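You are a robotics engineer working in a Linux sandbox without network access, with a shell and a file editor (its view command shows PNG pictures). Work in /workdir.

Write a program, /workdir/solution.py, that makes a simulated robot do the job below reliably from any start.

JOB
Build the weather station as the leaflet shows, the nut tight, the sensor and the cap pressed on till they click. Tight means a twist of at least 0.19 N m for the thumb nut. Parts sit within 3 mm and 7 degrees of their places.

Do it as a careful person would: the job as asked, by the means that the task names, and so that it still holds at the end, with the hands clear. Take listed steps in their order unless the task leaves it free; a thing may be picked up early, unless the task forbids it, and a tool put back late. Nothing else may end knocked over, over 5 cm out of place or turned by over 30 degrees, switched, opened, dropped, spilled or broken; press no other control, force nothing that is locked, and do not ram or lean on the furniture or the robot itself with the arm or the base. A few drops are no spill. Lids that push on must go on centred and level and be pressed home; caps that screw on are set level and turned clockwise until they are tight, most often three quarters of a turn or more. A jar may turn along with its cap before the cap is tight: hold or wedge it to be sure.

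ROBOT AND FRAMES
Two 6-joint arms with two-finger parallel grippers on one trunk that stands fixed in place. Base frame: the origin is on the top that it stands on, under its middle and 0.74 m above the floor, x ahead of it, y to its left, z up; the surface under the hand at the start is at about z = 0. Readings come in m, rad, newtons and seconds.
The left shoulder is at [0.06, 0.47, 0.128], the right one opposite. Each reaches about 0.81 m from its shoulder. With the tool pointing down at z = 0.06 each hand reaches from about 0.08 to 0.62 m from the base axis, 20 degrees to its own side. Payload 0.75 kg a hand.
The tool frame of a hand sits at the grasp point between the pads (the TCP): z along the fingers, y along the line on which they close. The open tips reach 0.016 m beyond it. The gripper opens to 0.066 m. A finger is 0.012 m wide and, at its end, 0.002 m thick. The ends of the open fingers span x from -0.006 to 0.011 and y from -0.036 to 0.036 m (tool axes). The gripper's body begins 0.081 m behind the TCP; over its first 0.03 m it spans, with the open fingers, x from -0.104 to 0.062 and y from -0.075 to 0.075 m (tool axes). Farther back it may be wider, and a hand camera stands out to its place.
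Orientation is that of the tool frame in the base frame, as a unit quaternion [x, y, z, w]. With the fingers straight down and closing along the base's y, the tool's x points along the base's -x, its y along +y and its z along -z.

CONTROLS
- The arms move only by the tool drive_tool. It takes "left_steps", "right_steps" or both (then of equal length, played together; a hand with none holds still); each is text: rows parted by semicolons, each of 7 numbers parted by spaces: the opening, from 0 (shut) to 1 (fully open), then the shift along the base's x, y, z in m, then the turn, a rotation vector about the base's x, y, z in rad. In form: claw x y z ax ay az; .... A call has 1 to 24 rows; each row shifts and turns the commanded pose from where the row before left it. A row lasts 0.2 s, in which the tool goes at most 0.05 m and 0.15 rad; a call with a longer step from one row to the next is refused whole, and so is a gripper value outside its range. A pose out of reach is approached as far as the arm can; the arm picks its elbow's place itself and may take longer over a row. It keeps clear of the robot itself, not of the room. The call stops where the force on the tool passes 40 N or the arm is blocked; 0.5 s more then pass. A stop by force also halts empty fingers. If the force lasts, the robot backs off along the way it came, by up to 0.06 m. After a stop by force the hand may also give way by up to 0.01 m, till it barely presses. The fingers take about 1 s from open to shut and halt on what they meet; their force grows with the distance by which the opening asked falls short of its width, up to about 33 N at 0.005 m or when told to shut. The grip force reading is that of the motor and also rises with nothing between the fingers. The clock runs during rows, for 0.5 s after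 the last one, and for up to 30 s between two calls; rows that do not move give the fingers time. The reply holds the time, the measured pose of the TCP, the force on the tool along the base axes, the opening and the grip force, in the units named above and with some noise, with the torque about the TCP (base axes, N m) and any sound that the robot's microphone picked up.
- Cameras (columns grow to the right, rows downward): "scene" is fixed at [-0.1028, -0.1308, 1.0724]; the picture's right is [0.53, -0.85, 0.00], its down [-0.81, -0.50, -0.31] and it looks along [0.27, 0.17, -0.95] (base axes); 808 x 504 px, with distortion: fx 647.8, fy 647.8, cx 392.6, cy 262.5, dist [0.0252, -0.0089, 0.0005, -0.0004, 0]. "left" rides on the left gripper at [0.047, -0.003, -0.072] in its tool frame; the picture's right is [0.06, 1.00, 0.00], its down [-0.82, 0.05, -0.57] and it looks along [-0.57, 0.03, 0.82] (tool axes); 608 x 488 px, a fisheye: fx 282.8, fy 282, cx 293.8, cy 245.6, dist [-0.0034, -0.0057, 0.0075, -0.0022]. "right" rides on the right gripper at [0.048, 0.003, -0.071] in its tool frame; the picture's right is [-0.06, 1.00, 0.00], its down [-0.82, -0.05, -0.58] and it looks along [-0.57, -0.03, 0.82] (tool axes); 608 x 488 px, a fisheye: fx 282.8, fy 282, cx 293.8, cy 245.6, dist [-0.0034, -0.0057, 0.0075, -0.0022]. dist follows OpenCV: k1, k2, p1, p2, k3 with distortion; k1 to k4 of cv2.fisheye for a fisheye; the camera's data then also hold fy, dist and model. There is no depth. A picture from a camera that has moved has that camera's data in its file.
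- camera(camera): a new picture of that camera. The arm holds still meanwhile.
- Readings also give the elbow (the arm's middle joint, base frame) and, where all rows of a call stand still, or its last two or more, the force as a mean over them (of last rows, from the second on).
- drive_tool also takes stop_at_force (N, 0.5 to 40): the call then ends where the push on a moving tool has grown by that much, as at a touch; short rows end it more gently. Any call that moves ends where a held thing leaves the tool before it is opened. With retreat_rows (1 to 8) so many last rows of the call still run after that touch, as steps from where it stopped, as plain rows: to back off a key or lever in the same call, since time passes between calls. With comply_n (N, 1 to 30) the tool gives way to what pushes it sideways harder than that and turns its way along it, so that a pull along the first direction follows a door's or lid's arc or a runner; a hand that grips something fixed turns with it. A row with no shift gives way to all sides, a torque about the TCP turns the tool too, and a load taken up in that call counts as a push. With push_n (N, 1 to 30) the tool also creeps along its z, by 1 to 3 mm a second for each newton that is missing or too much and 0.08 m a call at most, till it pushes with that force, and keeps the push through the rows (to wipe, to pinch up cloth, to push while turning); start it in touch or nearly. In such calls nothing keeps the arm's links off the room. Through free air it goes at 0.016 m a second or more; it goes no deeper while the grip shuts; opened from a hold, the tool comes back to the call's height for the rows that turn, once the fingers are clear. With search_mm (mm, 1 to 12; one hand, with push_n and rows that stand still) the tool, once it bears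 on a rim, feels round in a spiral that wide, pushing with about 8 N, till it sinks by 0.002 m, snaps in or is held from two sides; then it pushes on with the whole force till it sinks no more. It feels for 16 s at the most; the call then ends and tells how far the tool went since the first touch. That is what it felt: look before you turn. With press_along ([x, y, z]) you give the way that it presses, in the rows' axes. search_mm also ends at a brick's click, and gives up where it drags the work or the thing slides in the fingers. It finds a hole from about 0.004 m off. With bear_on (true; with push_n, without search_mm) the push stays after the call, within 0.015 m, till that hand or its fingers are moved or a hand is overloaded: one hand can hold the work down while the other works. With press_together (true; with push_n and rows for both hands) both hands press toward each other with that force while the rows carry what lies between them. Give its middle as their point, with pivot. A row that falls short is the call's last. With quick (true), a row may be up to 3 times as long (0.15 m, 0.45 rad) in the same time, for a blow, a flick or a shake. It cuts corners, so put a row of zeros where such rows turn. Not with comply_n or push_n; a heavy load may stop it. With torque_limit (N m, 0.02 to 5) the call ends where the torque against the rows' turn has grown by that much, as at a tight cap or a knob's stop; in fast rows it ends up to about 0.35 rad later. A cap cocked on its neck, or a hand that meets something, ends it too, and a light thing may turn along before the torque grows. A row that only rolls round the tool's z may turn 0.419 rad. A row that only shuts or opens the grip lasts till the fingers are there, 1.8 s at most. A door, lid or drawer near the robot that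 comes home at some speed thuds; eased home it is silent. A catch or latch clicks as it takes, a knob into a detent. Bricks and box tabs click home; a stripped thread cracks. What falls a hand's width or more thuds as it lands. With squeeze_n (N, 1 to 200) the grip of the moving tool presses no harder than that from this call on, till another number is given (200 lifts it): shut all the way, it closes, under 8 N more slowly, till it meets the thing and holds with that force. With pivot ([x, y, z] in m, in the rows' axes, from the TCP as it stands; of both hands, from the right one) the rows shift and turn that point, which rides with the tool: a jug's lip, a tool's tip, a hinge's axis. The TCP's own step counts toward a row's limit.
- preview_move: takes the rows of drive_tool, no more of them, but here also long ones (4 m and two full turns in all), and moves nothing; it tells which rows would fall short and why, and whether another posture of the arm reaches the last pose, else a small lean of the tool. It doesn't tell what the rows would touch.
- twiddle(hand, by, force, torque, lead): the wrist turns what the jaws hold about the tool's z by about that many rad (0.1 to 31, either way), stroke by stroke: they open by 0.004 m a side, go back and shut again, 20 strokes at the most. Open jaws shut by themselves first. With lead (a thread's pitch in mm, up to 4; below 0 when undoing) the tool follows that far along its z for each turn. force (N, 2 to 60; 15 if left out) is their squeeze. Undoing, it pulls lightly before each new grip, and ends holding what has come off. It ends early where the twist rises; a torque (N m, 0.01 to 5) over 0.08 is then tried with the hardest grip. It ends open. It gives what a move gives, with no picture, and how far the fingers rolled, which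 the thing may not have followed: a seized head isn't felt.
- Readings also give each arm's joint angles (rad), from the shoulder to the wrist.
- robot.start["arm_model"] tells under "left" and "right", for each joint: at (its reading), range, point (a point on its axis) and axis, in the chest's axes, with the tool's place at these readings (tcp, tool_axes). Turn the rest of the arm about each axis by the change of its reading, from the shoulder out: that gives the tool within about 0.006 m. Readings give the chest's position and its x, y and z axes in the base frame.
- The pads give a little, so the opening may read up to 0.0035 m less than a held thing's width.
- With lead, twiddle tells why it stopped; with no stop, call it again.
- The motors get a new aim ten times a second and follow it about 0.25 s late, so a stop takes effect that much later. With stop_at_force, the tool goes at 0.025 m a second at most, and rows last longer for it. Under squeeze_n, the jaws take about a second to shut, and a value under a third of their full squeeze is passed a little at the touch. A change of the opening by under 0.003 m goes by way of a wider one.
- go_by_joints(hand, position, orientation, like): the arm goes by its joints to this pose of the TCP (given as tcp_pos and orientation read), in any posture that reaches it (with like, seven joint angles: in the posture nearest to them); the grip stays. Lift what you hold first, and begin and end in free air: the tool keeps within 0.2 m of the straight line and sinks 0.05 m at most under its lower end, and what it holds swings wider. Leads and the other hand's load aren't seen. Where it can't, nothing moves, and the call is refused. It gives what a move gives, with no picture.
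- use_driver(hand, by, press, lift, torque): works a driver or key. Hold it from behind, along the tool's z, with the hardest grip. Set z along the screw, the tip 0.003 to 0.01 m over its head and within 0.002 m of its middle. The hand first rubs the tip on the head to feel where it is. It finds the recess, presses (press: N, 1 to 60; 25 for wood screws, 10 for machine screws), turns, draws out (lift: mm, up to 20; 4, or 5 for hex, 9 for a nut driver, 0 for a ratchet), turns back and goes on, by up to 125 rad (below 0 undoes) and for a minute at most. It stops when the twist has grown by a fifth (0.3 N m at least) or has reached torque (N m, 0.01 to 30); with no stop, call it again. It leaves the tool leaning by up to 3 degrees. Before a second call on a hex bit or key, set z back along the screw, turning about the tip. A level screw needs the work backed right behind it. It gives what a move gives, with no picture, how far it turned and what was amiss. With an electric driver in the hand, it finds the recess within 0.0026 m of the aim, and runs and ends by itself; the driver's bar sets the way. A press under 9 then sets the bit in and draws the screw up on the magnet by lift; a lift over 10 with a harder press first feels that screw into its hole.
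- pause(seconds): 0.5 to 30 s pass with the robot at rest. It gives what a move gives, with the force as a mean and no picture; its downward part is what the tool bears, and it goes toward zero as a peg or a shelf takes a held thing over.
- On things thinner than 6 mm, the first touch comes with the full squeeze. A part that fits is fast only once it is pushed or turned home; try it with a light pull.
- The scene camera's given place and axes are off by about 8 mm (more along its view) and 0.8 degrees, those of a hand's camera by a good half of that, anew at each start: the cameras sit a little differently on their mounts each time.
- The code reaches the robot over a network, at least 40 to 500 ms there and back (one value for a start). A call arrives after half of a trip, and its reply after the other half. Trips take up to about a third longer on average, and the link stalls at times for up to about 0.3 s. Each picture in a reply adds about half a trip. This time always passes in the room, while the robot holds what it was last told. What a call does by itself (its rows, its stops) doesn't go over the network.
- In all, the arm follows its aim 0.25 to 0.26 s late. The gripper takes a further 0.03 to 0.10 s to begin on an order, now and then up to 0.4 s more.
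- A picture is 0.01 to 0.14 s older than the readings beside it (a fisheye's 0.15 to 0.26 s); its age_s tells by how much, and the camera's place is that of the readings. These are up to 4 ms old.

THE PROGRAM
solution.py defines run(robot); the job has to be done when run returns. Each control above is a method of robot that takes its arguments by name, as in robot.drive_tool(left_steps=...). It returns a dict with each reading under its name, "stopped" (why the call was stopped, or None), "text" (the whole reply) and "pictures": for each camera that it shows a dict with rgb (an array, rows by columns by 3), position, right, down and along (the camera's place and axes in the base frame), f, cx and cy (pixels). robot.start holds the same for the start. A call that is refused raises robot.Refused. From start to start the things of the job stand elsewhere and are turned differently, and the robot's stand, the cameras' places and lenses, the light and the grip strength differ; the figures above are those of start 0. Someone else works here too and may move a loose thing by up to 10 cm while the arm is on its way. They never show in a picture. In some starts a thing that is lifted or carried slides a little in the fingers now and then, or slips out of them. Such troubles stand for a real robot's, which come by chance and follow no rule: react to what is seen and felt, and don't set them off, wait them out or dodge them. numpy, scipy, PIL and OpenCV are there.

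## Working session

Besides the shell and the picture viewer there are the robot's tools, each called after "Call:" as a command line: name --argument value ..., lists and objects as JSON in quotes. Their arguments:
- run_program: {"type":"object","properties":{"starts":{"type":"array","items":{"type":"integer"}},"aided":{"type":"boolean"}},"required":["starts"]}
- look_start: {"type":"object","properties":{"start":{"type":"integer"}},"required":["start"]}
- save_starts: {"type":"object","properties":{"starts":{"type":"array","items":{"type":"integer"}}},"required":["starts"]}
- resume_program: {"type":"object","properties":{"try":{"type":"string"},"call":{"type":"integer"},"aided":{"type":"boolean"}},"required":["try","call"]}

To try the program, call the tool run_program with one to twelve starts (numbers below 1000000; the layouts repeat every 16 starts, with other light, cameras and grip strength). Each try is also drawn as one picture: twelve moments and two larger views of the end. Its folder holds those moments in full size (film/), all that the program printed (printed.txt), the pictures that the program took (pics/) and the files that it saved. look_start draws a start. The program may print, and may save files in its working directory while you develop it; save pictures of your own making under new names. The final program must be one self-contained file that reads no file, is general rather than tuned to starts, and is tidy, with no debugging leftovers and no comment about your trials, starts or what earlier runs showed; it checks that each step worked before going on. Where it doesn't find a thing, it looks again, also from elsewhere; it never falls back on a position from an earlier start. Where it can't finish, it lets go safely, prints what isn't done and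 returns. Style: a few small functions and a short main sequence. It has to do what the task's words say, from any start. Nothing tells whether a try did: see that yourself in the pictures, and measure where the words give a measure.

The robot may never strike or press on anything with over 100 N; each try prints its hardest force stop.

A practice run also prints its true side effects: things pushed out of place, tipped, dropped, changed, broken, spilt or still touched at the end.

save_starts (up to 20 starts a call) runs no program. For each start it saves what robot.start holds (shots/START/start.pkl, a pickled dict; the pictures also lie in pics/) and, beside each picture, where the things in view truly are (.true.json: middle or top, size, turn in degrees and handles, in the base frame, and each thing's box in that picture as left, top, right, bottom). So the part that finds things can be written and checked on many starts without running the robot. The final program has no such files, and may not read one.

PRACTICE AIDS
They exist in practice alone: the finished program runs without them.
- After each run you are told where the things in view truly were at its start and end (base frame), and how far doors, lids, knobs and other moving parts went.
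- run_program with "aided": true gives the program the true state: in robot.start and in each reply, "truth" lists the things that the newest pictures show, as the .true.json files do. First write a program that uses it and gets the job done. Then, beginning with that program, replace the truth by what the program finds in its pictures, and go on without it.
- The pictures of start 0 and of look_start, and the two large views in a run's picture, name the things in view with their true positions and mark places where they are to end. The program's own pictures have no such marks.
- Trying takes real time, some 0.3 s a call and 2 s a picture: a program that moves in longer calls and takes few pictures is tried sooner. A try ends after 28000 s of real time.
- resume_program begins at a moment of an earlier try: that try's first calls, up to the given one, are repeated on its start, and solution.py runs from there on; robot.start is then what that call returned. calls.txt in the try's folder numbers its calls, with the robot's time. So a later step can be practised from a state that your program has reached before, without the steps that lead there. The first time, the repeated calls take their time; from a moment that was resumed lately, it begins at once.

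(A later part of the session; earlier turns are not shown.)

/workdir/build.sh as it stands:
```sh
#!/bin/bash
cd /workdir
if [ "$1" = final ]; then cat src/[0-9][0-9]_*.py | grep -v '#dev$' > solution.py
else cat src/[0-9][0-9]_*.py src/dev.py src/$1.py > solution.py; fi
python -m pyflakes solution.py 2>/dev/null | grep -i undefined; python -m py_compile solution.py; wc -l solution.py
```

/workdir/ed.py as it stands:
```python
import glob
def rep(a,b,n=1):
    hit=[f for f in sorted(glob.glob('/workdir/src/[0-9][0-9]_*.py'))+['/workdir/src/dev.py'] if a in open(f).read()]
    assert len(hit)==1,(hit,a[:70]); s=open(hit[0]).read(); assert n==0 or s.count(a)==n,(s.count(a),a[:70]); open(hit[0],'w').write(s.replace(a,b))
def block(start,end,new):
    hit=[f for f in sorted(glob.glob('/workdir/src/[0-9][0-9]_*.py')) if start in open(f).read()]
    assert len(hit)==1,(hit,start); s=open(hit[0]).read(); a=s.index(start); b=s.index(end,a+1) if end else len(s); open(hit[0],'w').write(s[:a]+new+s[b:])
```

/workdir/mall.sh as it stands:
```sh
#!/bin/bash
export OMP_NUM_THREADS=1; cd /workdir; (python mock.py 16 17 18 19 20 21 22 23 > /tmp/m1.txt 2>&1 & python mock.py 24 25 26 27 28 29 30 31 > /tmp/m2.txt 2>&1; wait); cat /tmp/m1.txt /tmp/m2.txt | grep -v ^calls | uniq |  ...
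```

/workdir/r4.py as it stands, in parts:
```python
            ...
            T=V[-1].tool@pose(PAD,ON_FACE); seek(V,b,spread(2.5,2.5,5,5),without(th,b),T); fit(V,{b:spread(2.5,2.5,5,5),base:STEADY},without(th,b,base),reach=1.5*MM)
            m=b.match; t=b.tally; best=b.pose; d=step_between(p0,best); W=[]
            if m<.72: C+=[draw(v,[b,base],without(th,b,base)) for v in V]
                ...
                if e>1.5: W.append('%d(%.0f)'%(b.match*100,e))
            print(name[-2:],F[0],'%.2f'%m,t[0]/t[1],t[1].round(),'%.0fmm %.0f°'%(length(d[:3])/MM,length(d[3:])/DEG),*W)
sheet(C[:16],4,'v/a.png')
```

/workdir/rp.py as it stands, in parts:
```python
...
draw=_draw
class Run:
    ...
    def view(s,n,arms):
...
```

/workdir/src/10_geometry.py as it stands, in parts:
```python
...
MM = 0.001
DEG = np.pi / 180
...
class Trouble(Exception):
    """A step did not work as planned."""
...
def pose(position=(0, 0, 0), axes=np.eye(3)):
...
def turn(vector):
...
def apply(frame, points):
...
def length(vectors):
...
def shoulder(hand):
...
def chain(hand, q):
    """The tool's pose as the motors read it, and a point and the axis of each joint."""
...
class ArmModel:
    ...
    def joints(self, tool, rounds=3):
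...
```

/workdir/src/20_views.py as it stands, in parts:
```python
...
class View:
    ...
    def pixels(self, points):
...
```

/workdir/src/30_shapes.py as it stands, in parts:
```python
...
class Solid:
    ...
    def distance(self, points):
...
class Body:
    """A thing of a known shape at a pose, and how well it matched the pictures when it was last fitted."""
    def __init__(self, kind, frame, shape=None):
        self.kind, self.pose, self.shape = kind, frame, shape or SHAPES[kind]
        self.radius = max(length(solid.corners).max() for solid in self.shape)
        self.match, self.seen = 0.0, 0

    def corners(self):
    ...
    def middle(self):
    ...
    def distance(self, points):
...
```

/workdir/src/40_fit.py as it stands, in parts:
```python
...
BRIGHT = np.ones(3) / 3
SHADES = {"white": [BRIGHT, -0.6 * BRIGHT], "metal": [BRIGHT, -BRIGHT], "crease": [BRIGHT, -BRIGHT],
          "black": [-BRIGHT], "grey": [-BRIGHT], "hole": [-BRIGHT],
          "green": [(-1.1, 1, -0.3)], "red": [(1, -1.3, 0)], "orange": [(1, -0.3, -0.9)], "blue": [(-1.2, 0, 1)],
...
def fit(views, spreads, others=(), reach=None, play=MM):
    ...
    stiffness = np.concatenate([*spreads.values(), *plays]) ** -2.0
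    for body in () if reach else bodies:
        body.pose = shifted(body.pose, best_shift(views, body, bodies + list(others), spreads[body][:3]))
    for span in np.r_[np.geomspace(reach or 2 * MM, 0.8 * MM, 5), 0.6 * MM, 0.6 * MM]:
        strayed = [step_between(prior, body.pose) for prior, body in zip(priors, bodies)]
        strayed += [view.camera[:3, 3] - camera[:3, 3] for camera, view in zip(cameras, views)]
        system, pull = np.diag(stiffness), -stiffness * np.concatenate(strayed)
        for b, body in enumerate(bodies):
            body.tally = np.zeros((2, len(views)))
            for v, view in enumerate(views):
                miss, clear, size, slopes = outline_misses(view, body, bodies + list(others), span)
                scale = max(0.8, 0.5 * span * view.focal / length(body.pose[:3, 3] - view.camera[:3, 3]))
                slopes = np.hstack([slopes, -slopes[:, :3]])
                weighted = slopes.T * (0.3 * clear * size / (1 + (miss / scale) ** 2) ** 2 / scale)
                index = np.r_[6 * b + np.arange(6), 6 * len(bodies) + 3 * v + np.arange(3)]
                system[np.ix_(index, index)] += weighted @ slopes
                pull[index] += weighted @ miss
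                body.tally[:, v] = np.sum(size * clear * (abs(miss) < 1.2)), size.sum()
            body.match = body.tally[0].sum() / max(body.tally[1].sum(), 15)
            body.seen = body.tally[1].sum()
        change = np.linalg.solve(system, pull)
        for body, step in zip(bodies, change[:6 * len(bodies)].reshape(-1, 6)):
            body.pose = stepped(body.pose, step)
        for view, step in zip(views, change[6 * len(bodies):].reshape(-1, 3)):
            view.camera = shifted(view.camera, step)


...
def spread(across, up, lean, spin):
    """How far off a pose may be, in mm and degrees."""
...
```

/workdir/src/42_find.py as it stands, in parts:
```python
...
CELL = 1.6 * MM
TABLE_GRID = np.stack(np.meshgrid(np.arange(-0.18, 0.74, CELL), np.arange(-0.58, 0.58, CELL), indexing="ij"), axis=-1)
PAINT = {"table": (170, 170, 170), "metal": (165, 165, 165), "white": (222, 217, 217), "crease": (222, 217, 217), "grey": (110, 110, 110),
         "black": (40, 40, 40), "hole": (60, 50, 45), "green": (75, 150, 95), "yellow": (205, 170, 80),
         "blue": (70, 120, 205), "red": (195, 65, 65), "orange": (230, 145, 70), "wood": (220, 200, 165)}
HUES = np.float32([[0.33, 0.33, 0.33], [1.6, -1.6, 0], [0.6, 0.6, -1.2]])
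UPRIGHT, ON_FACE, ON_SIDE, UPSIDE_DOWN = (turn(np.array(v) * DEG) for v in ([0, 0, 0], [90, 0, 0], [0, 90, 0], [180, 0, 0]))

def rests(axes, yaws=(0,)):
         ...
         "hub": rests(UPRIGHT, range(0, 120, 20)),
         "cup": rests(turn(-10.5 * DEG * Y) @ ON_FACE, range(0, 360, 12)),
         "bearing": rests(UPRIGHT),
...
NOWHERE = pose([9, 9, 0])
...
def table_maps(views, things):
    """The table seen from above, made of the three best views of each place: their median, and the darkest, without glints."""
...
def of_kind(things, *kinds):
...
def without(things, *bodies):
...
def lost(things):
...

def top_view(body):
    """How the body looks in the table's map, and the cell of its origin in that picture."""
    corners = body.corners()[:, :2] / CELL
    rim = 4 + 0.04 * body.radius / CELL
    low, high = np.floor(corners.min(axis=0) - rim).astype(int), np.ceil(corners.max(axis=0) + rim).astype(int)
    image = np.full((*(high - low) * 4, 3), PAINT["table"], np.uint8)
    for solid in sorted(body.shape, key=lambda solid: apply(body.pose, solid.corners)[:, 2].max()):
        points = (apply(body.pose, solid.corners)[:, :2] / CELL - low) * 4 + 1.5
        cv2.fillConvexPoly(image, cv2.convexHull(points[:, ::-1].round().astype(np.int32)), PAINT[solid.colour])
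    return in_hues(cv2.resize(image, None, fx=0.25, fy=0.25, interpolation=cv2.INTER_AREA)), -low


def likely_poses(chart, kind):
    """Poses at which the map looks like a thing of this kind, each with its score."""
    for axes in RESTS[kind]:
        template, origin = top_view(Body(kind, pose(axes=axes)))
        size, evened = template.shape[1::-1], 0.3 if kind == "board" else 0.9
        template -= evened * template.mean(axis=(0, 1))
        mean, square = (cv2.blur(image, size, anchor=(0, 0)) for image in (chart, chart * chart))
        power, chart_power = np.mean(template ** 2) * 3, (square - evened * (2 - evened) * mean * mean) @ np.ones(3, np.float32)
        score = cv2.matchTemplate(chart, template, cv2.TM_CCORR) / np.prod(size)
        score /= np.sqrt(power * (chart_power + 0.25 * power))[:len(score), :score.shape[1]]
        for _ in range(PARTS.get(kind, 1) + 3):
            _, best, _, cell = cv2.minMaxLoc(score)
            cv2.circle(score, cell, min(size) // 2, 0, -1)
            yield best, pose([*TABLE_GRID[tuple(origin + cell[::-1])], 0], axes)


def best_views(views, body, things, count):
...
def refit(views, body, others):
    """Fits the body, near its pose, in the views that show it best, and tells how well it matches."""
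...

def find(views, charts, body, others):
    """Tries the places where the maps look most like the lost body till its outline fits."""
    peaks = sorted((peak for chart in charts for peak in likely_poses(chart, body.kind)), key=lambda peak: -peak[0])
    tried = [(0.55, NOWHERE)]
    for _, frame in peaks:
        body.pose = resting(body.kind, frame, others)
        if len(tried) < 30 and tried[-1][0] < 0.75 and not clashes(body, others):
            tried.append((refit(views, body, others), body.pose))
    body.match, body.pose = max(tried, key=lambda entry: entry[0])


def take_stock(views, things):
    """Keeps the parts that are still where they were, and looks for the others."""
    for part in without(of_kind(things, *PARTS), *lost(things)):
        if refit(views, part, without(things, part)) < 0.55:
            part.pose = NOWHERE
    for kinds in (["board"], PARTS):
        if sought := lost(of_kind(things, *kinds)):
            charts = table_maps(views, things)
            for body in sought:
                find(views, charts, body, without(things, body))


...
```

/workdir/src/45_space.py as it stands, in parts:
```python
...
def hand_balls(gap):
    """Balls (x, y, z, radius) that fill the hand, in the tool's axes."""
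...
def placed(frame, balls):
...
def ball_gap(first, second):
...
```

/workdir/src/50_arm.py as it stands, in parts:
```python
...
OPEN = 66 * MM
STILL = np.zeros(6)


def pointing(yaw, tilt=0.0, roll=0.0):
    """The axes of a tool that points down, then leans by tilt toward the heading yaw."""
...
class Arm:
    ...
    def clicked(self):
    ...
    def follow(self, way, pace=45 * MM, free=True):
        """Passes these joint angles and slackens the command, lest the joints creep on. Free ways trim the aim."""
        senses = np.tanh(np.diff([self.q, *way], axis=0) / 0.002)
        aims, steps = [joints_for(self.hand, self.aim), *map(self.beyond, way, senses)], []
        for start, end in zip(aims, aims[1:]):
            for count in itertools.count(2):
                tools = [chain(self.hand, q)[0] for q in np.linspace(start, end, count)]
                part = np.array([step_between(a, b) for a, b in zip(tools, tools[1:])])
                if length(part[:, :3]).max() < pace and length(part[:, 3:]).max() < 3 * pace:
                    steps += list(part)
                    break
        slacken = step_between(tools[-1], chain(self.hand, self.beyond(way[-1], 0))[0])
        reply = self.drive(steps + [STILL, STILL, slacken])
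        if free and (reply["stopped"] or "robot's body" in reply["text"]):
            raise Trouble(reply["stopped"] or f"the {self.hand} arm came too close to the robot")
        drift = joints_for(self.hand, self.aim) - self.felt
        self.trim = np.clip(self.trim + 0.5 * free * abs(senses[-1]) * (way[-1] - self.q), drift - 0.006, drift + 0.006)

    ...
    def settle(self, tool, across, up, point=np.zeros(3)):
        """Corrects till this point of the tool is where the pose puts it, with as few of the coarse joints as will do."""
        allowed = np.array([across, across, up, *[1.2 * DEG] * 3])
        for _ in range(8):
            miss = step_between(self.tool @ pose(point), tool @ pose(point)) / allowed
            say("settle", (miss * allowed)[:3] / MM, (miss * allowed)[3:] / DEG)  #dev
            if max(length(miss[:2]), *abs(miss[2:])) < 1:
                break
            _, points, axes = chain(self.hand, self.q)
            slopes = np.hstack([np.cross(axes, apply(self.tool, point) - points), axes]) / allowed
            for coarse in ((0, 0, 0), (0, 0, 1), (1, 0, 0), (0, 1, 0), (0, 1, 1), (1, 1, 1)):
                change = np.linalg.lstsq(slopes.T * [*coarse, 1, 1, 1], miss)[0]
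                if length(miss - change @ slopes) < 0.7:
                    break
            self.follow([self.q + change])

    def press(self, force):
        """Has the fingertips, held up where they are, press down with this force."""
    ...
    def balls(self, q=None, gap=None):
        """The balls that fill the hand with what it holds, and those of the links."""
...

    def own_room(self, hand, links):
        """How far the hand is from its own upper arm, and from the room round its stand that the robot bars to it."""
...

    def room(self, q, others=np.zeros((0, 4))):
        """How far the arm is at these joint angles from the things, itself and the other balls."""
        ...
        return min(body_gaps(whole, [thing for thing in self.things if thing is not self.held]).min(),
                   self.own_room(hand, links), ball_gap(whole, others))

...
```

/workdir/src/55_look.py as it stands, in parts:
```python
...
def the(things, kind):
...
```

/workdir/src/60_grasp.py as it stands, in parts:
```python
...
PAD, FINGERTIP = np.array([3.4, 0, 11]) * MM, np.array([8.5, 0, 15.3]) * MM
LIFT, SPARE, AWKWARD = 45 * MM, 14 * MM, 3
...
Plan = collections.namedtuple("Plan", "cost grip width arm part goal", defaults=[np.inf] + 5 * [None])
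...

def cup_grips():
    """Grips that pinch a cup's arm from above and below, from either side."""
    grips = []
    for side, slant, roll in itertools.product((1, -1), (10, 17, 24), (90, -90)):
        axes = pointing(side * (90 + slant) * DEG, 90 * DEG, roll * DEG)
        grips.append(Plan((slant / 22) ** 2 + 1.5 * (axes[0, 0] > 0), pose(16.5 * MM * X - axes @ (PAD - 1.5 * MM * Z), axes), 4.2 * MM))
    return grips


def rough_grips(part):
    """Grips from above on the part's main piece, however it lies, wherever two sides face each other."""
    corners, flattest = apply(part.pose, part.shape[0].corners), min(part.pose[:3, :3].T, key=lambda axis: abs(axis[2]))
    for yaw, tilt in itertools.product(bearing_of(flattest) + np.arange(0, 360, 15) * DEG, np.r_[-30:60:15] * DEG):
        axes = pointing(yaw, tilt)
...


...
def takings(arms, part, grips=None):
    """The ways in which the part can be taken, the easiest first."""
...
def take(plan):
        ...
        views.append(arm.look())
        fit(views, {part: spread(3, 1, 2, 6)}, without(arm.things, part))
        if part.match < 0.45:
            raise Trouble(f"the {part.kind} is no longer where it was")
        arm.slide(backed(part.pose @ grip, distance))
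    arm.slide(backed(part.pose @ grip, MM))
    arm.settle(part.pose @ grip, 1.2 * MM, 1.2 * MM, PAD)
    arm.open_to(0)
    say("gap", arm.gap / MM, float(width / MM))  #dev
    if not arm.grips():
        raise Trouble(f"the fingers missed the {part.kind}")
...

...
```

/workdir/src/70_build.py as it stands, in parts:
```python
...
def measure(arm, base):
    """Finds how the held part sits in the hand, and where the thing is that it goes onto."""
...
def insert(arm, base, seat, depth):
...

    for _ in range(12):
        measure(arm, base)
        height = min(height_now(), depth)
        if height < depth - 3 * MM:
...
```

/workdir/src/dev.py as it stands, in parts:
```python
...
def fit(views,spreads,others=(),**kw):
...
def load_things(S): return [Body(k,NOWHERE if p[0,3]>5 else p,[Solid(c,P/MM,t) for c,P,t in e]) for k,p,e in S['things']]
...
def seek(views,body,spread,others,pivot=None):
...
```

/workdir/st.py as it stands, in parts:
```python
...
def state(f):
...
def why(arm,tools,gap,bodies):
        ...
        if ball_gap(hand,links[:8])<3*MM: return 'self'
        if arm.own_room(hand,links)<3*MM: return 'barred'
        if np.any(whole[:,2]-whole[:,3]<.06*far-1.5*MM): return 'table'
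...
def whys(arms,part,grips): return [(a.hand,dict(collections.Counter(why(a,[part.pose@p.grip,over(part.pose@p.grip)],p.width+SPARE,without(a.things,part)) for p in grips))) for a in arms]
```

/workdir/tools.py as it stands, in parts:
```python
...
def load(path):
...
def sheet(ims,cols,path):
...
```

```bash
cat /tmp/bash_jobs.1000/7a15c63def15/stdout
```

```text
52
old [0.55 0.66 0.81 0.99] [0.54 0.63 0.79 0.93] [0.02 0.04 0.08 0.18] [ 9.  -1.6] [3.1 5.1]
both [0.68 0.78 0.84 0.99] [0.67 0.71 0.83 0.93] [0.04 0.07 0.13 0.42] [ 9.3 -1.5] [2.9 4.3]
14.2 [0.46 0.63 0.7  0.84] [0.53 0.6  0.7  0.84] [0.04 0.06 0.1  0.22] [11.2 -1.9] [3.2 4.7]
14.6 [0.46 0.65 0.73 0.95] [0.57 0.63 0.74 0.92] [0.05 0.07 0.11 0.21] [11.9 -1.7] [2.9 4.7]
15 [0.48 0.69 0.76 0.97] [0.57 0.66 0.76 0.92] [0.05 0.06 0.11 0.27] [11.6 -2.1] [2.5 4. ]
```

View /workdir/v/a.png

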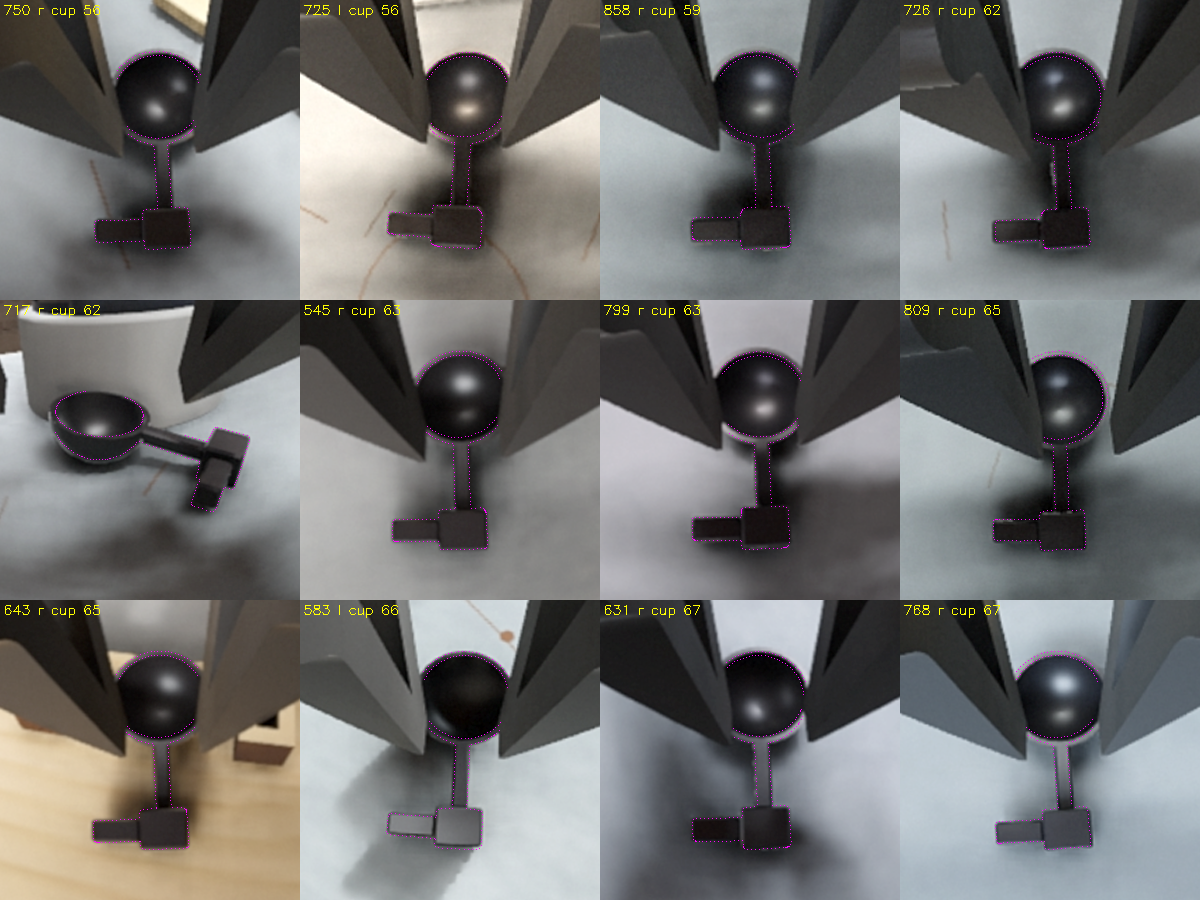

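```bash
cd /workdir && python - <<'E'
from ed import *
rep('"black": [-BRIGHT], "grey"','"black": [-BRIGHT, 0.6 * BRIGHT], "grey"')
rep('''            body.tally = np.zeros((2, len(views)))
''','''            good = seen = 0
''')
rep('''                body.tally[:, v] = np.sum(size * clear * (abs(miss) < 1.2)), size.sum()
            body.match = body.tally[0].sum() / max(body.tally[1].sum(), 15)
            body.seen = body.tally[1].sum()
''','''                good, seen = good + np.sum(size * clear * (abs(miss) < 1.2)), seen + size.sum()
            body.match = good / max(seen, 15)
            body.seen = seen  #dev
''')
rep('''        self.match, self.seen = 0.0, 0
''','''        self.match = 0.0
''')
rep('''rests(turn(-10.5 * DEG * Y) @ ON_FACE, range(0, 360, 12)),''','''[axes for lying in (turn(-10.5 * DEG * Y) @ ON_FACE, turn(4 * DEG * Y) @ ON_FACE.T) for axes in rests(lying, range(0, 360, 12))],''')
rep('''UPRIGHT, ON_FACE, ON_SIDE, UPSIDE_DOWN = (turn(np.array(v) * DEG) for v in ([0, 0, 0], [90, 0, 0], [0, 90, 0], [180, 0, 0]))''','''UPRIGHT, ON_FACE, ON_SIDE, UPSIDE_DOWN = np.eye(3), turn(90 * DEG * X), turn(90 * DEG * Y), turn(180 * DEG * X)''')
block('    def own_room(','    def room(','''    def own_room(self, q, hand, links):
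        """How far the hand is from its upper arm, and from the room round the stand that the robot bars to an open hand."""
        read = placed(chain(self.hand, q)[0], hand_balls(OPEN))
        return min(ball_gap(hand, links[:8]), np.min(self.barred.distance(read[:, :3]) - read[:, 3]))

''')
rep('self.own_room(hand, links)','self.own_room(q, hand, links)',2)
rep('''            if max(length(miss[:2]), *abs(miss[2:])) < 1:
                break
''','''            if max(length(miss[:2]), *abs(miss[2:])) < 1:
                return
            if self.force[2] > BEARING:
                return self.press(0)
''')
rep('''STILL = np.zeros(6)
''','''STILL = np.zeros(6)
BEARING = 20  # An upward force over this, in N, is more than the joints' friction: the hand bears on something.
''')
block('def cup_grips(','def rough_grips','''def cup_grips():
    """Grips that pinch a cup's arm from above and below, from its open side or from its round one."""
    grips = []
    for yaw, roll, depth in itertools.product((-100, -107, -114, 99), (90, -90), (1.5, -1)):
        axes = pointing(yaw * DEG, 90 * DEG, roll * DEG)
        cost = ((abs(yaw) - 90) / 22) ** 2 + 1.5 * (axes[0, 0] > 0) + 2 * (depth < 0)
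        grips.append(Plan(cost, pose(16.5 * MM * X - axes @ (PAD - depth * MM * Z), axes), 4.2 * MM))
    return grips


''')
rep('np.r_[-30:60:15] * DEG','np.r_[-40:60:10] * DEG')
rep('''        fit(views, {part: spread(3, 1, 2, 6)}, without(arm.things, part))
        if part.match < 0.45:
''','''        seek(views, part, spread(3, 1, 2, 6), without(arm.things, part), pose(part.middle()))
        if part.match < 0.55:
''')
E
sed -i 's/arm.own_room(hand,links)/arm.own_room(q,hand,links)/' st.py; ./build.sh f; export OMP_NUM_THREADS=1
sed -e 's/t=b.tally; //; s/t\[0\]\/t\[1\],t\[1\].round(),//' r4.py > r4b.py; (python r4b.py > /tmp/r4b.txt 2>&1 &)
cat > t44.py <<'E'
from st import *
arms=state('runs/031_start41/state_0.pkl'); th=arms[0].things
for part in (the(th,'sensor'),min(of_kind(th,'louvre'),key=lambda b:length(b.pose[:3,3]-shoulder('left')))):
    G=list(rough_grips(part)); print(part.kind,whys(arms,part,G))
    for p in takings(arms,part,G)[:7]:
        a=p.arm; T=part.pose@p.grip; q=a.model.joints(T); H,L=a.balls(q,min(OPEN,p.width+SPARE)); print('%.1f tilt %.0f own %.0f link %.0f gap %.1f'%(p.cost,np.arccos(-T[2,2])/DEG,a.own_room(q,H,L)/MM,ball_gap(H,L[:8])/MM,min((b.distance(H[:,:3])-H[:,3]).min() for b in without(th,part))/MM),q)
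E
python t44.py
```

```text
1821 solution.py
sensor [('left', {'range': 51}), ('right', {'board:finger': 1, 'ok': 4, 'barred': 11, 'self': 21, 'slack2': 6, 'jump': 2, 'range': 1, 'hub:palm': 2, 'slack5': 2, 'board:palm': 1})]
3.3 tilt 20 own 7 link 25 gap 3.0 [ 0.46 -0.1   2.55  0.05  1.07  0.1 ]
3.7 tilt 20 own 5 link 25 gap 5.0 [ 0.72 -0.13  2.57 -0.15  1.05 -0.29]
4.3 tilt 30 own 5 link 25 gap 5.8 [ 0.77 -0.01  2.5  -0.19  1.19  2.92]
4.8 tilt 30 own 5 link 25 gap 3.0 [ 0.77  0.02  2.48 -0.19  1.18 -0.22]
louvre [('left', {'slack2': 31, 'self': 127, 'ok': 8, 'slack5': 17, 'range': 2, 'jump': 4, 'barred': 49, 'stand:finger': 1, 'roof:palm': 1}), ('right', {'range': 240})]
4.6 tilt 30 own 15 link 25 gap 10.5 [-1.24 -0.01  2.53 -0.05  1.14  0.06]
4.7 tilt 30 own 14 link 25 gap 7.6 [-1.11 -0.01  2.53 -0.13  1.14 -0.03]
5.3 tilt 30 own 13 link 25 gap 1.4 [-1.36 -0.02  2.54  0.02  1.13  0.15]
5.6 tilt 40 own 22 link 25 gap 10.2 [-1.24  0.14  2.44 -0.05  1.26  0.05]
6.9 tilt 40 own 15 link 25 gap 1.5 [-1.38  0.13  2.45  0.03  1.25  0.12]
7.5 tilt 30 own 7 link 7 gap 1.4 [-1.35 -0.04  2.56  0.03  1.14 -2.99]
9.7 tilt 40 own 11 link 25 gap -1.4 [-0.96  0.13  2.46 -0.22  1.24 -0.08]
```

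```bash
cd /workdir && python - <<'E'
from ed import *
rep('''        if free and (reply["stopped"] or "robot's body" in reply["text"]):
            raise Trouble(reply["stopped"] or f"the {self.hand} arm came too close to the robot")
''','''        if free and (reply["stopped"] or abs(way[-1] - self.q).max() > 0.2):
            raise Trouble(reply["stopped"] or f"the {self.hand} arm did not get where it was sent")
''')
rep('''    arm.settle(part.pose @ grip, 1.2 * MM, 1.2 * MM, PAD)
''','''    arm.settle(part.pose @ grip, 1.2 * MM, 1.2 * MM, PAD)
    if length(apply(arm.tool, PAD) - apply(part.pose @ grip, PAD)) > 4 * MM:
        raise Trouble(f"the fingers cannot get at the {part.kind}")
''')
rep('''    for _ in range(12):
        measure(arm, base)
''','''    for _ in range(9):
        if arm.clicked():
            return
        measure(arm, base)
''')
E
./build.sh f; grep -h "stock" runs/031_start45/dev.txt | grep -o "^[0-9]*\|nut [^]]*]"; cat > t45.py <<'E'
from rp import *
R=Run('031_start45'); arms=R.arms(1000); th=load_things(pickle.load(open('runs/031_start45/state_0.pkl','rb')))
P=[F for F in R.fits if F[1]=='take' and F[3][0][0]=='nut'][0][3][0][2]; print(P[:3,3]/MM)
V=[R.view(n,arms) for n in R.shots if n<64]; nut=the(th+[],'foot'); b=Body('nut',P); oth=without(th,*lost(th))
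print([(t.kind,round(length((t.middle()-b.middle())[:2])/MM)) for t in oth if length(t.middle()-b.middle())<.15])
print(refit(V,b,oth),b.pose[:3,3]/MM); C=[draw(v,[b],oth) for v in best_views(V,b,oth,5)]
charts=table_maps(V,th); c=((P[:2,3]-TABLE_GRID[0,0])/CELL).astype(int)
for ch in charts:
    pk=sorted(likely_poses(ch,'nut'),key=lambda p:-p[0]); print([(round(s,2),(f[:2,3]/MM).round()) for s,f in pk])
    im=np.clip(ch@np.linalg.inv(HUES.T)+170,0,255).astype(np.uint8); C.append(cv2.resize(im[max(0,c[0]-50):c[0]+50,max(0,c[1]-50):c[1]+50],(300,300)))
sheet(C,4,'v/b.png')
E
python t45.py
```

```text
1825 solution.py
64
nut 0.55 [9000. 9000.    0.]
128
nut 0.55 [9000. 9000.    0.]
416
nut 0.99 [ 393. -215.   -1.]
[ 393.04 -215.32    0.33]
[('board', 121), ('hub', 92)]
0.9812279843726747 [ 393.28 -215.31   -1.24]
[(0.47, array([316.,  65.])), (0.4, array([ 292., -247.])), (0.35, array([ 292., -222.])), (0.29, array([ 498., -529.]))]
[(0.55, array([316.,  63.])), (0.48, array([ 287., -234.])), (0.47, array([ 311., -247.])), (0.44, array([ 255., -105.]))]
```

View /workdir/v/b.png

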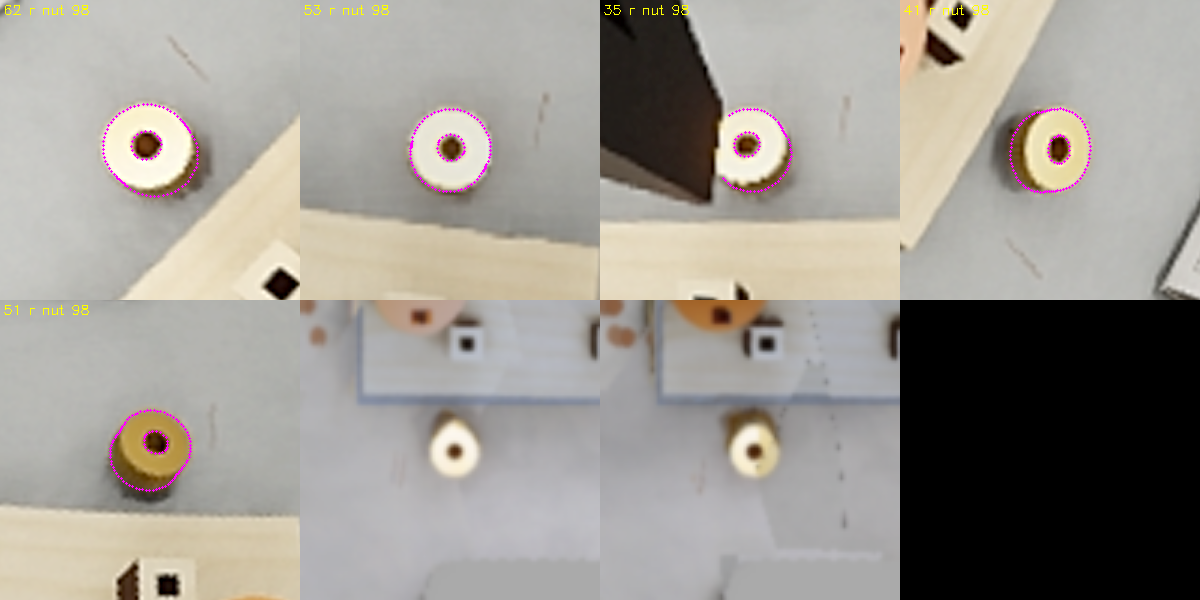

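```bash
cd /workdir && python - <<'E'
from ed import *
rep('''def top_view(body):
    """How the body looks in the table's map, and the cell of its origin in that picture."""''','''def top_view(body, glare):
    """How the body looks in the table's map, washed out by this much glare, and the cell of its origin in that picture."""''')
rep('''        cv2.fillConvexPoly(image, cv2.convexHull(points[:, ::-1].round().astype(np.int32)), PAINT[solid.colour])
''','''        paint = [value + glare * (255 - value) * (solid.colour != "hole") for value in PAINT[solid.colour]]
        cv2.fillConvexPoly(image, cv2.convexHull(points[:, ::-1].round().astype(np.int32)), paint)
''')
rep('def likely_poses(chart, kind):','def likely_poses(chart, kind, glare):')
rep('top_view(Body(kind, pose(axes=axes)))','top_view(Body(kind, pose(axes=axes)), glare)')
rep('def find(views, charts, body, others):','def find(views, charts, body, others, glare):')
rep('likely_poses(chart, body.kind))','likely_poses(chart, body.kind, glare))')
rep('''            for body in sought:
                find(views, charts, body, without(things, body))
''','''            for glare, body in itertools.product((0, 0.75), sought):
                if body.pose is NOWHERE:
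                    find(views, charts, body, without(things, body), glare)
''')
E
./build.sh f; cat /tmp/r4b.txt; grep -h "stock" runs/031_start47/dev.txt | grep -o "^[0-9]*\|cup [^]]*]" | tr '\n' ' '; cat > t46.py <<'E'
from rp import *
import st
def stock(name,state_,a,b,drop=()):
    R=Run(name); arms=state(f'{R.d}/state_{state_}.pkl'); th=arms[0].things; V=[R.view(n,arms) for n in R.shots if a<n<=b]
    for t in of_kind(th,*drop): t.pose=NOWHERE
    L=[]; rf=st.refit
    def refit(v,b,o): m=rf(v,b,o); L.append('%s%.2f%s'%(b.kind[:2],m,'^' if b.kind=='cup' and b.pose[2,1]<0 else '')); return m
    st.refit=refit; t0=time.time(); take_stock(V,th); st.refit=rf; print(name,state_,len(V),'%.0fs'%(time.time()-t0),*L,'\n  ',*[f"{b.kind} {b.match:.2f} {(b.pose[:3,3]/MM).round()} {b.pose[2,:3]}" for b in of_kind(th,*drop,'cup')])
if __name__=='__main__':
    stock('031_start45','0',0,64,['nut']); stock('031_start47','t722',722,790); stock('031_start47','t722',722,790,['cup']); stock('031_start47','t1054',1054,1120,['cup']); stock('031_start47','t1054',1054,1120)
E
python t46.py
```

```text
1827 solution.py
64 cup 0.89 [ 281. -211.   17.] cup 0.90 [ 400. -201.    5.] cup 0.76 [  51. -108.    6.] 786 cup 0.89 [ 279. -211.   18.] cup 0.78 [ 272. -293.   18.] cup 0.80 [  51. -108.    6.] 1032 cup 0.69 [ 435. -271.    7.] 1119 cup 0.74 [ 432. -271.    7.] 1203 cup 0.69 [ 403. -303.    8.] 1314 cup 0.93 [ 92. -84.   5.] 1391 cup 0.86 [104. -87.   5.] 031_start45 0 30 4s fo0.92 lo0.90 lo0.91 lo0.87 lo0.88 ro0.99 hu0.94 cu0.91 cu0.93 cu0.90 be0.92 ca1.00 se0.84 nu0.26 nu0.98 
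   cup 0.91 [ 326. -357.    7.] [0.2  0.98 0.01] cup 0.93 [ 182. -156.    7.] [ 0.17  0.98 -0.04] cup 0.90 [381. 117.   7.] [ 0.13  0.98 -0.16] nut 0.98 [ 393. -215.   -1.] [ 0.   -0.01  1.  ]
031_start47 t722 31 14s fo0.79 cu0.91 cu0.88 cu0.96^ 
   cup 0.91 [ 279. -211.   18.] [ 0.19  0.98 -0.02] cup 0.96 [ 272. -293.   18.] [-0.05 -0.99 -0.09] cup 0.88 [  51. -108.    5.] [ 0.17  0.98 -0.02]
031_start47 t722 31 22s fo0.79 cu0.91 cu0.96^ cu0.88 
   cup 0.91 [ 279. -211.   18.] [ 0.19  0.98 -0.02] cup 0.96 [ 272. -293.   18.] [-0.05 -0.99 -0.09] cup 0.88 [  51. -107.    5.] [ 0.17  0.99 -0.02]
031_start47 t1054 30 12s fo0.83 cu0.74^ cu0.74^ cu0.60 cu0.70 cu0.60 cu0.70 cu0.96^ 
   cup 0.96 [ 432. -271.    6.] [-0.07 -1.   -0.03]
031_start47 t1054 30 5s fo0.83 cu0.75 
   cup 0.75 [ 432. -271.    7.] [-0.05  0.99  0.12]
```

```bash
cd /workdir && python - <<'E'
from ed import *
rep('tried[-1][0] < 0.75','tried[-1][0] < 0.85')
E
./build.sh f; cat > t47.py <<'E'
from rp import *
C=[]
for name in sorted(glob.glob('runs/03[01]_*')):
    if name.endswith('41'): continue
    R=Run(name[5:]); F=[F for F in R.fits if F[1]=='sits' and F[3][0][0]=='sensor'][-1]; arms=R.arms(F[0]); V=[R.view(k,arms) for k in F[2]]; P=F[3][0][2]
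    for v in V:
        c=v.pixels(apply(P,12*MM*Z)); k=3.5; C.append(cv2.warpAffine(v.rgb,np.array([[-k,0,100+k*c[0]],[0,-k,100+k*c[1]]]),(200,200),flags=cv2.INTER_CUBIC))
sheet(C,6,'v/b.png')
E
python t47.py; cat /tmp/r4b.txt
```

```text
1827 solution.py
```

View /workdir/v/b.png

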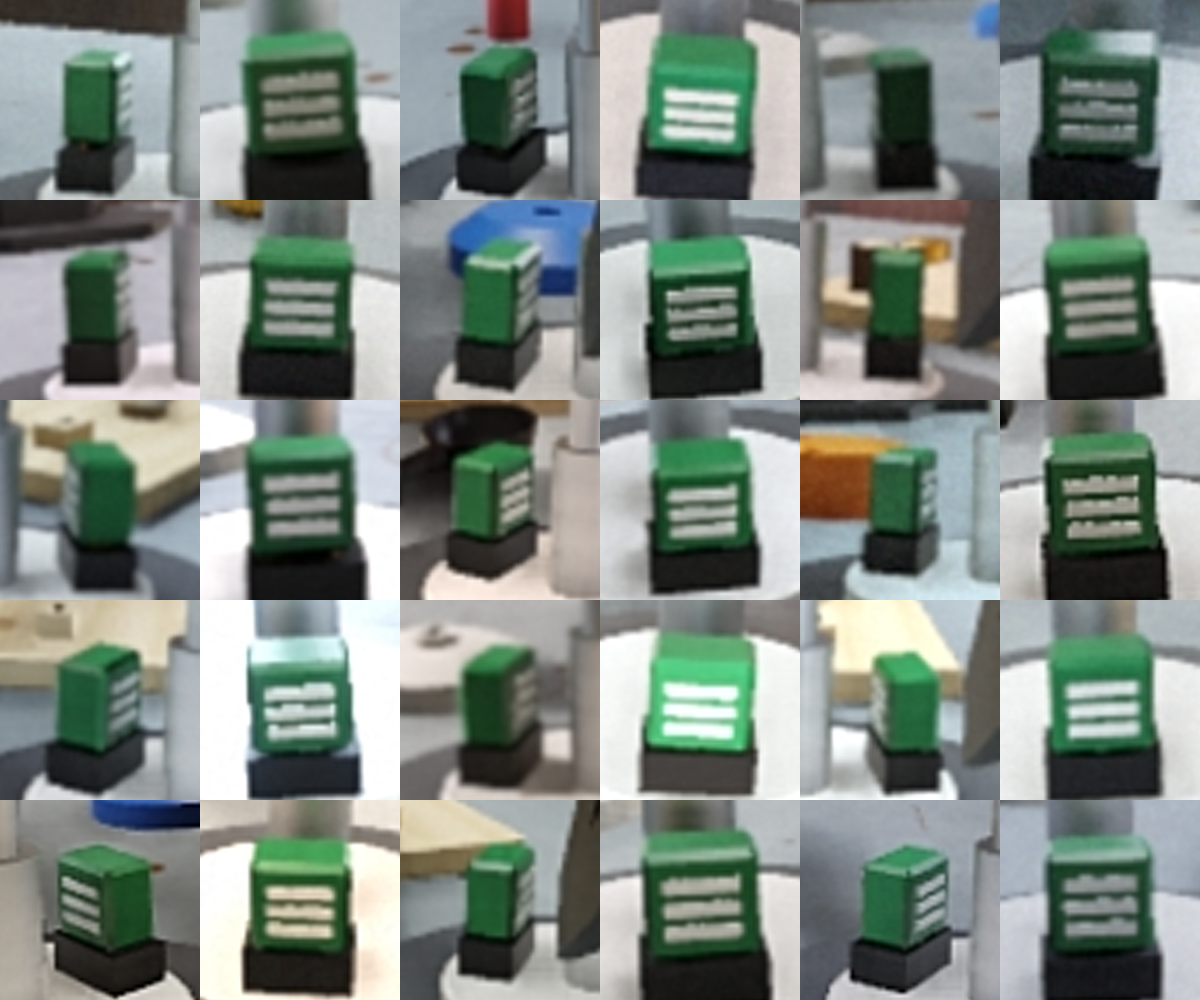

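```bash
cd /workdir && while pgrep -f r4b.py >/dev/null; do sleep 5; done; cat /tmp/r4b.txt | paste - - -
```

```text
32 648 0.94 1mm 1° 80(2)	32 793 0.85 2mm 1°	32 945 0.75 2mm 1° 50(10)
33 775 0.71 2mm 2°	35 670 0.79 1mm 2° 48(2)	35 726 0.85 0mm 2° 53(2)
35 789 0.89 3mm 4° 45(7) 60(3) 63(2) 38(7)	37 809 0.88 2mm 3°	37 846 0.92 2mm 3°
37 915 0.88 2mm 2°	34 637 0.83 1mm 1°	34 676 0.93 1mm 3° 64(7)
34 816 0.87 1mm 5° 73(3)	36 648 0.85 2mm 3°	36 683 0.89 1mm 2° 75(2) 66(2)
36 760 0.81 1mm 2° 51(2)	38 639 0.98 1mm 3°	38 697 0.95 1mm 4°
38 754 0.83 1mm 3°	39 679 0.93 1mm 5°	39 736 0.90 2mm 2°
39 778 0.93 1mm 1°	40 640 0.95 1mm 1° 45(3)	40 702 0.77 1mm 1° 47(4) 64(4)
40 768 0.80 1mm 3° 58(5) 65(2) 66(5) 54(6)	42 555 0.87 1mm 2° 57(7) 76(2) 87(2)	42 703 0.92 3mm 6°
42 778 0.75 1mm 2°	43 556 0.81 3mm 3°	43 595 0.66 1mm 5° 55(2) 65(2) 50(2)
43 653 0.83 1mm 0°	44 723 0.85 2mm 2°	44 797 0.77 1mm 1°
44 870 0.93 1mm 2°	45 699 0.94 1mm 2°	45 733 0.78 2mm 1° 55(5) 59(8)
45 787 0.73 2mm 2° 70(2) 64(3) 47(2)	46 639 0.83 3mm 1° 60(9) 69(3)	46 721 0.86 2mm 2° 73(2)
46 783 0.83 1mm 3° 61(5) 86(2) 65(2) 49(9)	47 610 0.94 5mm 10° 72(4)	47 822 0.77 1mm 3°
47 879 0.82 0mm 1° 46(7) 67(3) 76(2) 34(9)	47 959 0.47 5mm 10° 43(5) 39(2) 37(4)	47 1228 0.57 2mm 3° 44(4) 51(4) 45(4)
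47 1433 0.79 1mm 1° 48(11) 68(2)		
```

```bash
cd /workdir && ./mall.sh
```

```text
-- 16 foo r 2.9, sen r 0.6, lou l 0.3, lou l 0.0, lou l 0.1, lou l 1.3, roo l 0.3, nut r 0.0, bea r 0.0, hub r 0.0, cap l 0.0, cup r 2.8, cup r 3.5, rot r 4.0, cup r 3.4, left 0 cpu=32
-- 17 foo l 6.5, sen r 0.6, lou l 0.3, lou l 0.0, lou l 0.0, lou l 0.0, roo l 0.2, nut r 0.0, bea r 0.0, hub r 0.0, cap l 0.0, cup r 1.2, rot l 4.8, cup r 4.6, cup l 0.5, cup l 1.2, left 0 cpu=66
-- 18 foo l 2.2, sen r 1.0, lou l 0.3, lou r 0.0, lou l 0.0, lou l 0.4, roo r 0.6, nut r 0.0, bea r 0.2, hub r 0.0, cap r 0.3, cup r 2.2, rot l 2.1, cup r 1.9, cup r 0.2, rot l 1.6, cup r 1.2, left 0 cpu=108
-- 19 foo r 4.7, sen l 0.2, lou l 0.3, lou l 0.0, lou l 0.2, lou l 0.6, roo l 0.0, nut r 0.0, bea r 0.0, hub r 0.0, cap r 0.0, cup r 1.3, rot r 1.8, cup r 1.5, rot r 3.5, cup r 3.0, left 0 cpu=142
-- 20 sen r 0.0, foo l 0.7, sen r 0.3, lou l 0.3, lou l 0.0, lou l 0.1, lou l 0.3, roo l 0.3, nut r 0.0, bea r 0.0, hub r 0.0, cap l 0.0, cup l 1.2, rot l 1.9, cup r 1.8, cup r 0.9, rot l 1.4, cup r 1.2, left 0 cpu=183
-- 21 foo l 2.1, sen l 0.0, sen l 0.1, lou l 0.3, lou l 0.1, lou l 0.4, lou r 1.0, roo l 1.0, nut l 0.0, bea l 0.0, hub r 0.1, cap r 0.3, cup r 1.4, cup l 2.5, rot l 2.7, cup r 2.4, left 0 cpu=221
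-- 22 foo l 2.2, sen r 0.5, lou l 0.3, lou l 0.0, lou l 0.0, lou l 0.1, roo l 0.2, nut r 0.0, bea l 0.0, hub r 0.0, cap l 0.0, cup r 1.3, rot l 1.4, cup r 1.2, rot l 1.6, cup r 1.2, left 0 cpu=259
-- 23 foo r 2.9, sen r 1.0, lou l 0.3, lou l 0.0, lou l 0.0, lou l 0.0, roo l 0.0, nut r 0.0, bea r 0.0, hub r 0.4, cap r 0.0, cup r 1.8, cup l 2.2, rot l 3.0, cup r 2.7, left 0 cpu=294
-- 24 foo r 3.5, sen r 2.6, lou l 0.3, lou l 0.0, lou l 0.0, lou l 0.0, roo l 0.2, nut r 0.0, bea r 0.0, hub r 0.0, cap r 2.5, cap r 0.0, cup r 1.2, cup l 1.2, cup r 0.2, rot r 1.6, cup r 1.2, left 0 cpu=43
-- 25 sen r 7.5, foo r 3.8, sen r 1.7, lou r 0.3, lou l 0.0, lou l 0.2, lou l 7.6, lou l 0.0, roo l 0.2, nut r 0.0, bea r 0.0, hub r 0.0, cap r 0.0, cup r 1.9, cup l 2.6, cup r 4.7, left 0 cpu=76
-- 26 sen r 0.6, lou l 0.3, lou l 0.0, lou l 0.0, lou l 0.1, roo l 0.0, nut r 0.0, bea r 0.0, hub r 0.0, cap r 0.0, rot l 3.7, cup r 3.6, rot l 3.8, cup r 3.8, cup r 0.2, rot l 1.7, cup r 1.2, left 0 cpu=116
-- 27 foo l 3.9, sen l 0.5, lou l 0.3, lou l 0.0, lou l 0.0, lou l 1.1, roo l 1.2, nut r 0.0, bea r 0.0, hub r 0.0, cap r 0.0, cup r 1.2, cup l 1.2, rot l 1.6, cup r 1.2, left 0 cpu=150
-- 28 foo l 3.2, sen r 0.9, lou l 0.3, lou l 0.0, lou r 0.0, lou l 0.0, roo l 0.0, nut r 0.1, bea l 0.0, hub r 0.2, cap l 0.0, cup r 1.2, cup r 0.3, rot l 1.5, cup r 1.2, cup r 0.5, rot l 1.6, cup r 1.2, left 0 cpu=196
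-- 29 sen l 0.6, lou l 0.3, lou r 0.2, lou l 0.4, lou l 0.8, roo l 0.3, nut r 0.2, bea l 0.0, hub r 0.2, cap l 0.0, cup r 1.5, rot l 2.2, cup l 2.1, rot l 3.1, cup r 2.9, left 0 cpu=231
-- 30 foo l 4.6, sen r 0.1, lou l 0.3, lou l 0.0, lou l 0.0, lou l 0.2, roo l 0.5, nut r 0.1, bea l 0.0, hub l 0.0, cap l 0.0, rot l 1.5, cup r 1.5, cup l 4.7, rot l 3.4, cup r 3.3, left 0 cpu=267
-- 31 sen r 0.0, sen r 0.1, lou l 0.3, lou l 0.1, lou l 0.2, lou l 0.4, roo l 1.9, nut r 0.0, bea r 0.0, hub r 2.3, cap l 0.0, cup r 1.9, rot l 1.8, cup r 1.6, rot l 4.1, cup r 3.9, left 0 cpu=304
```

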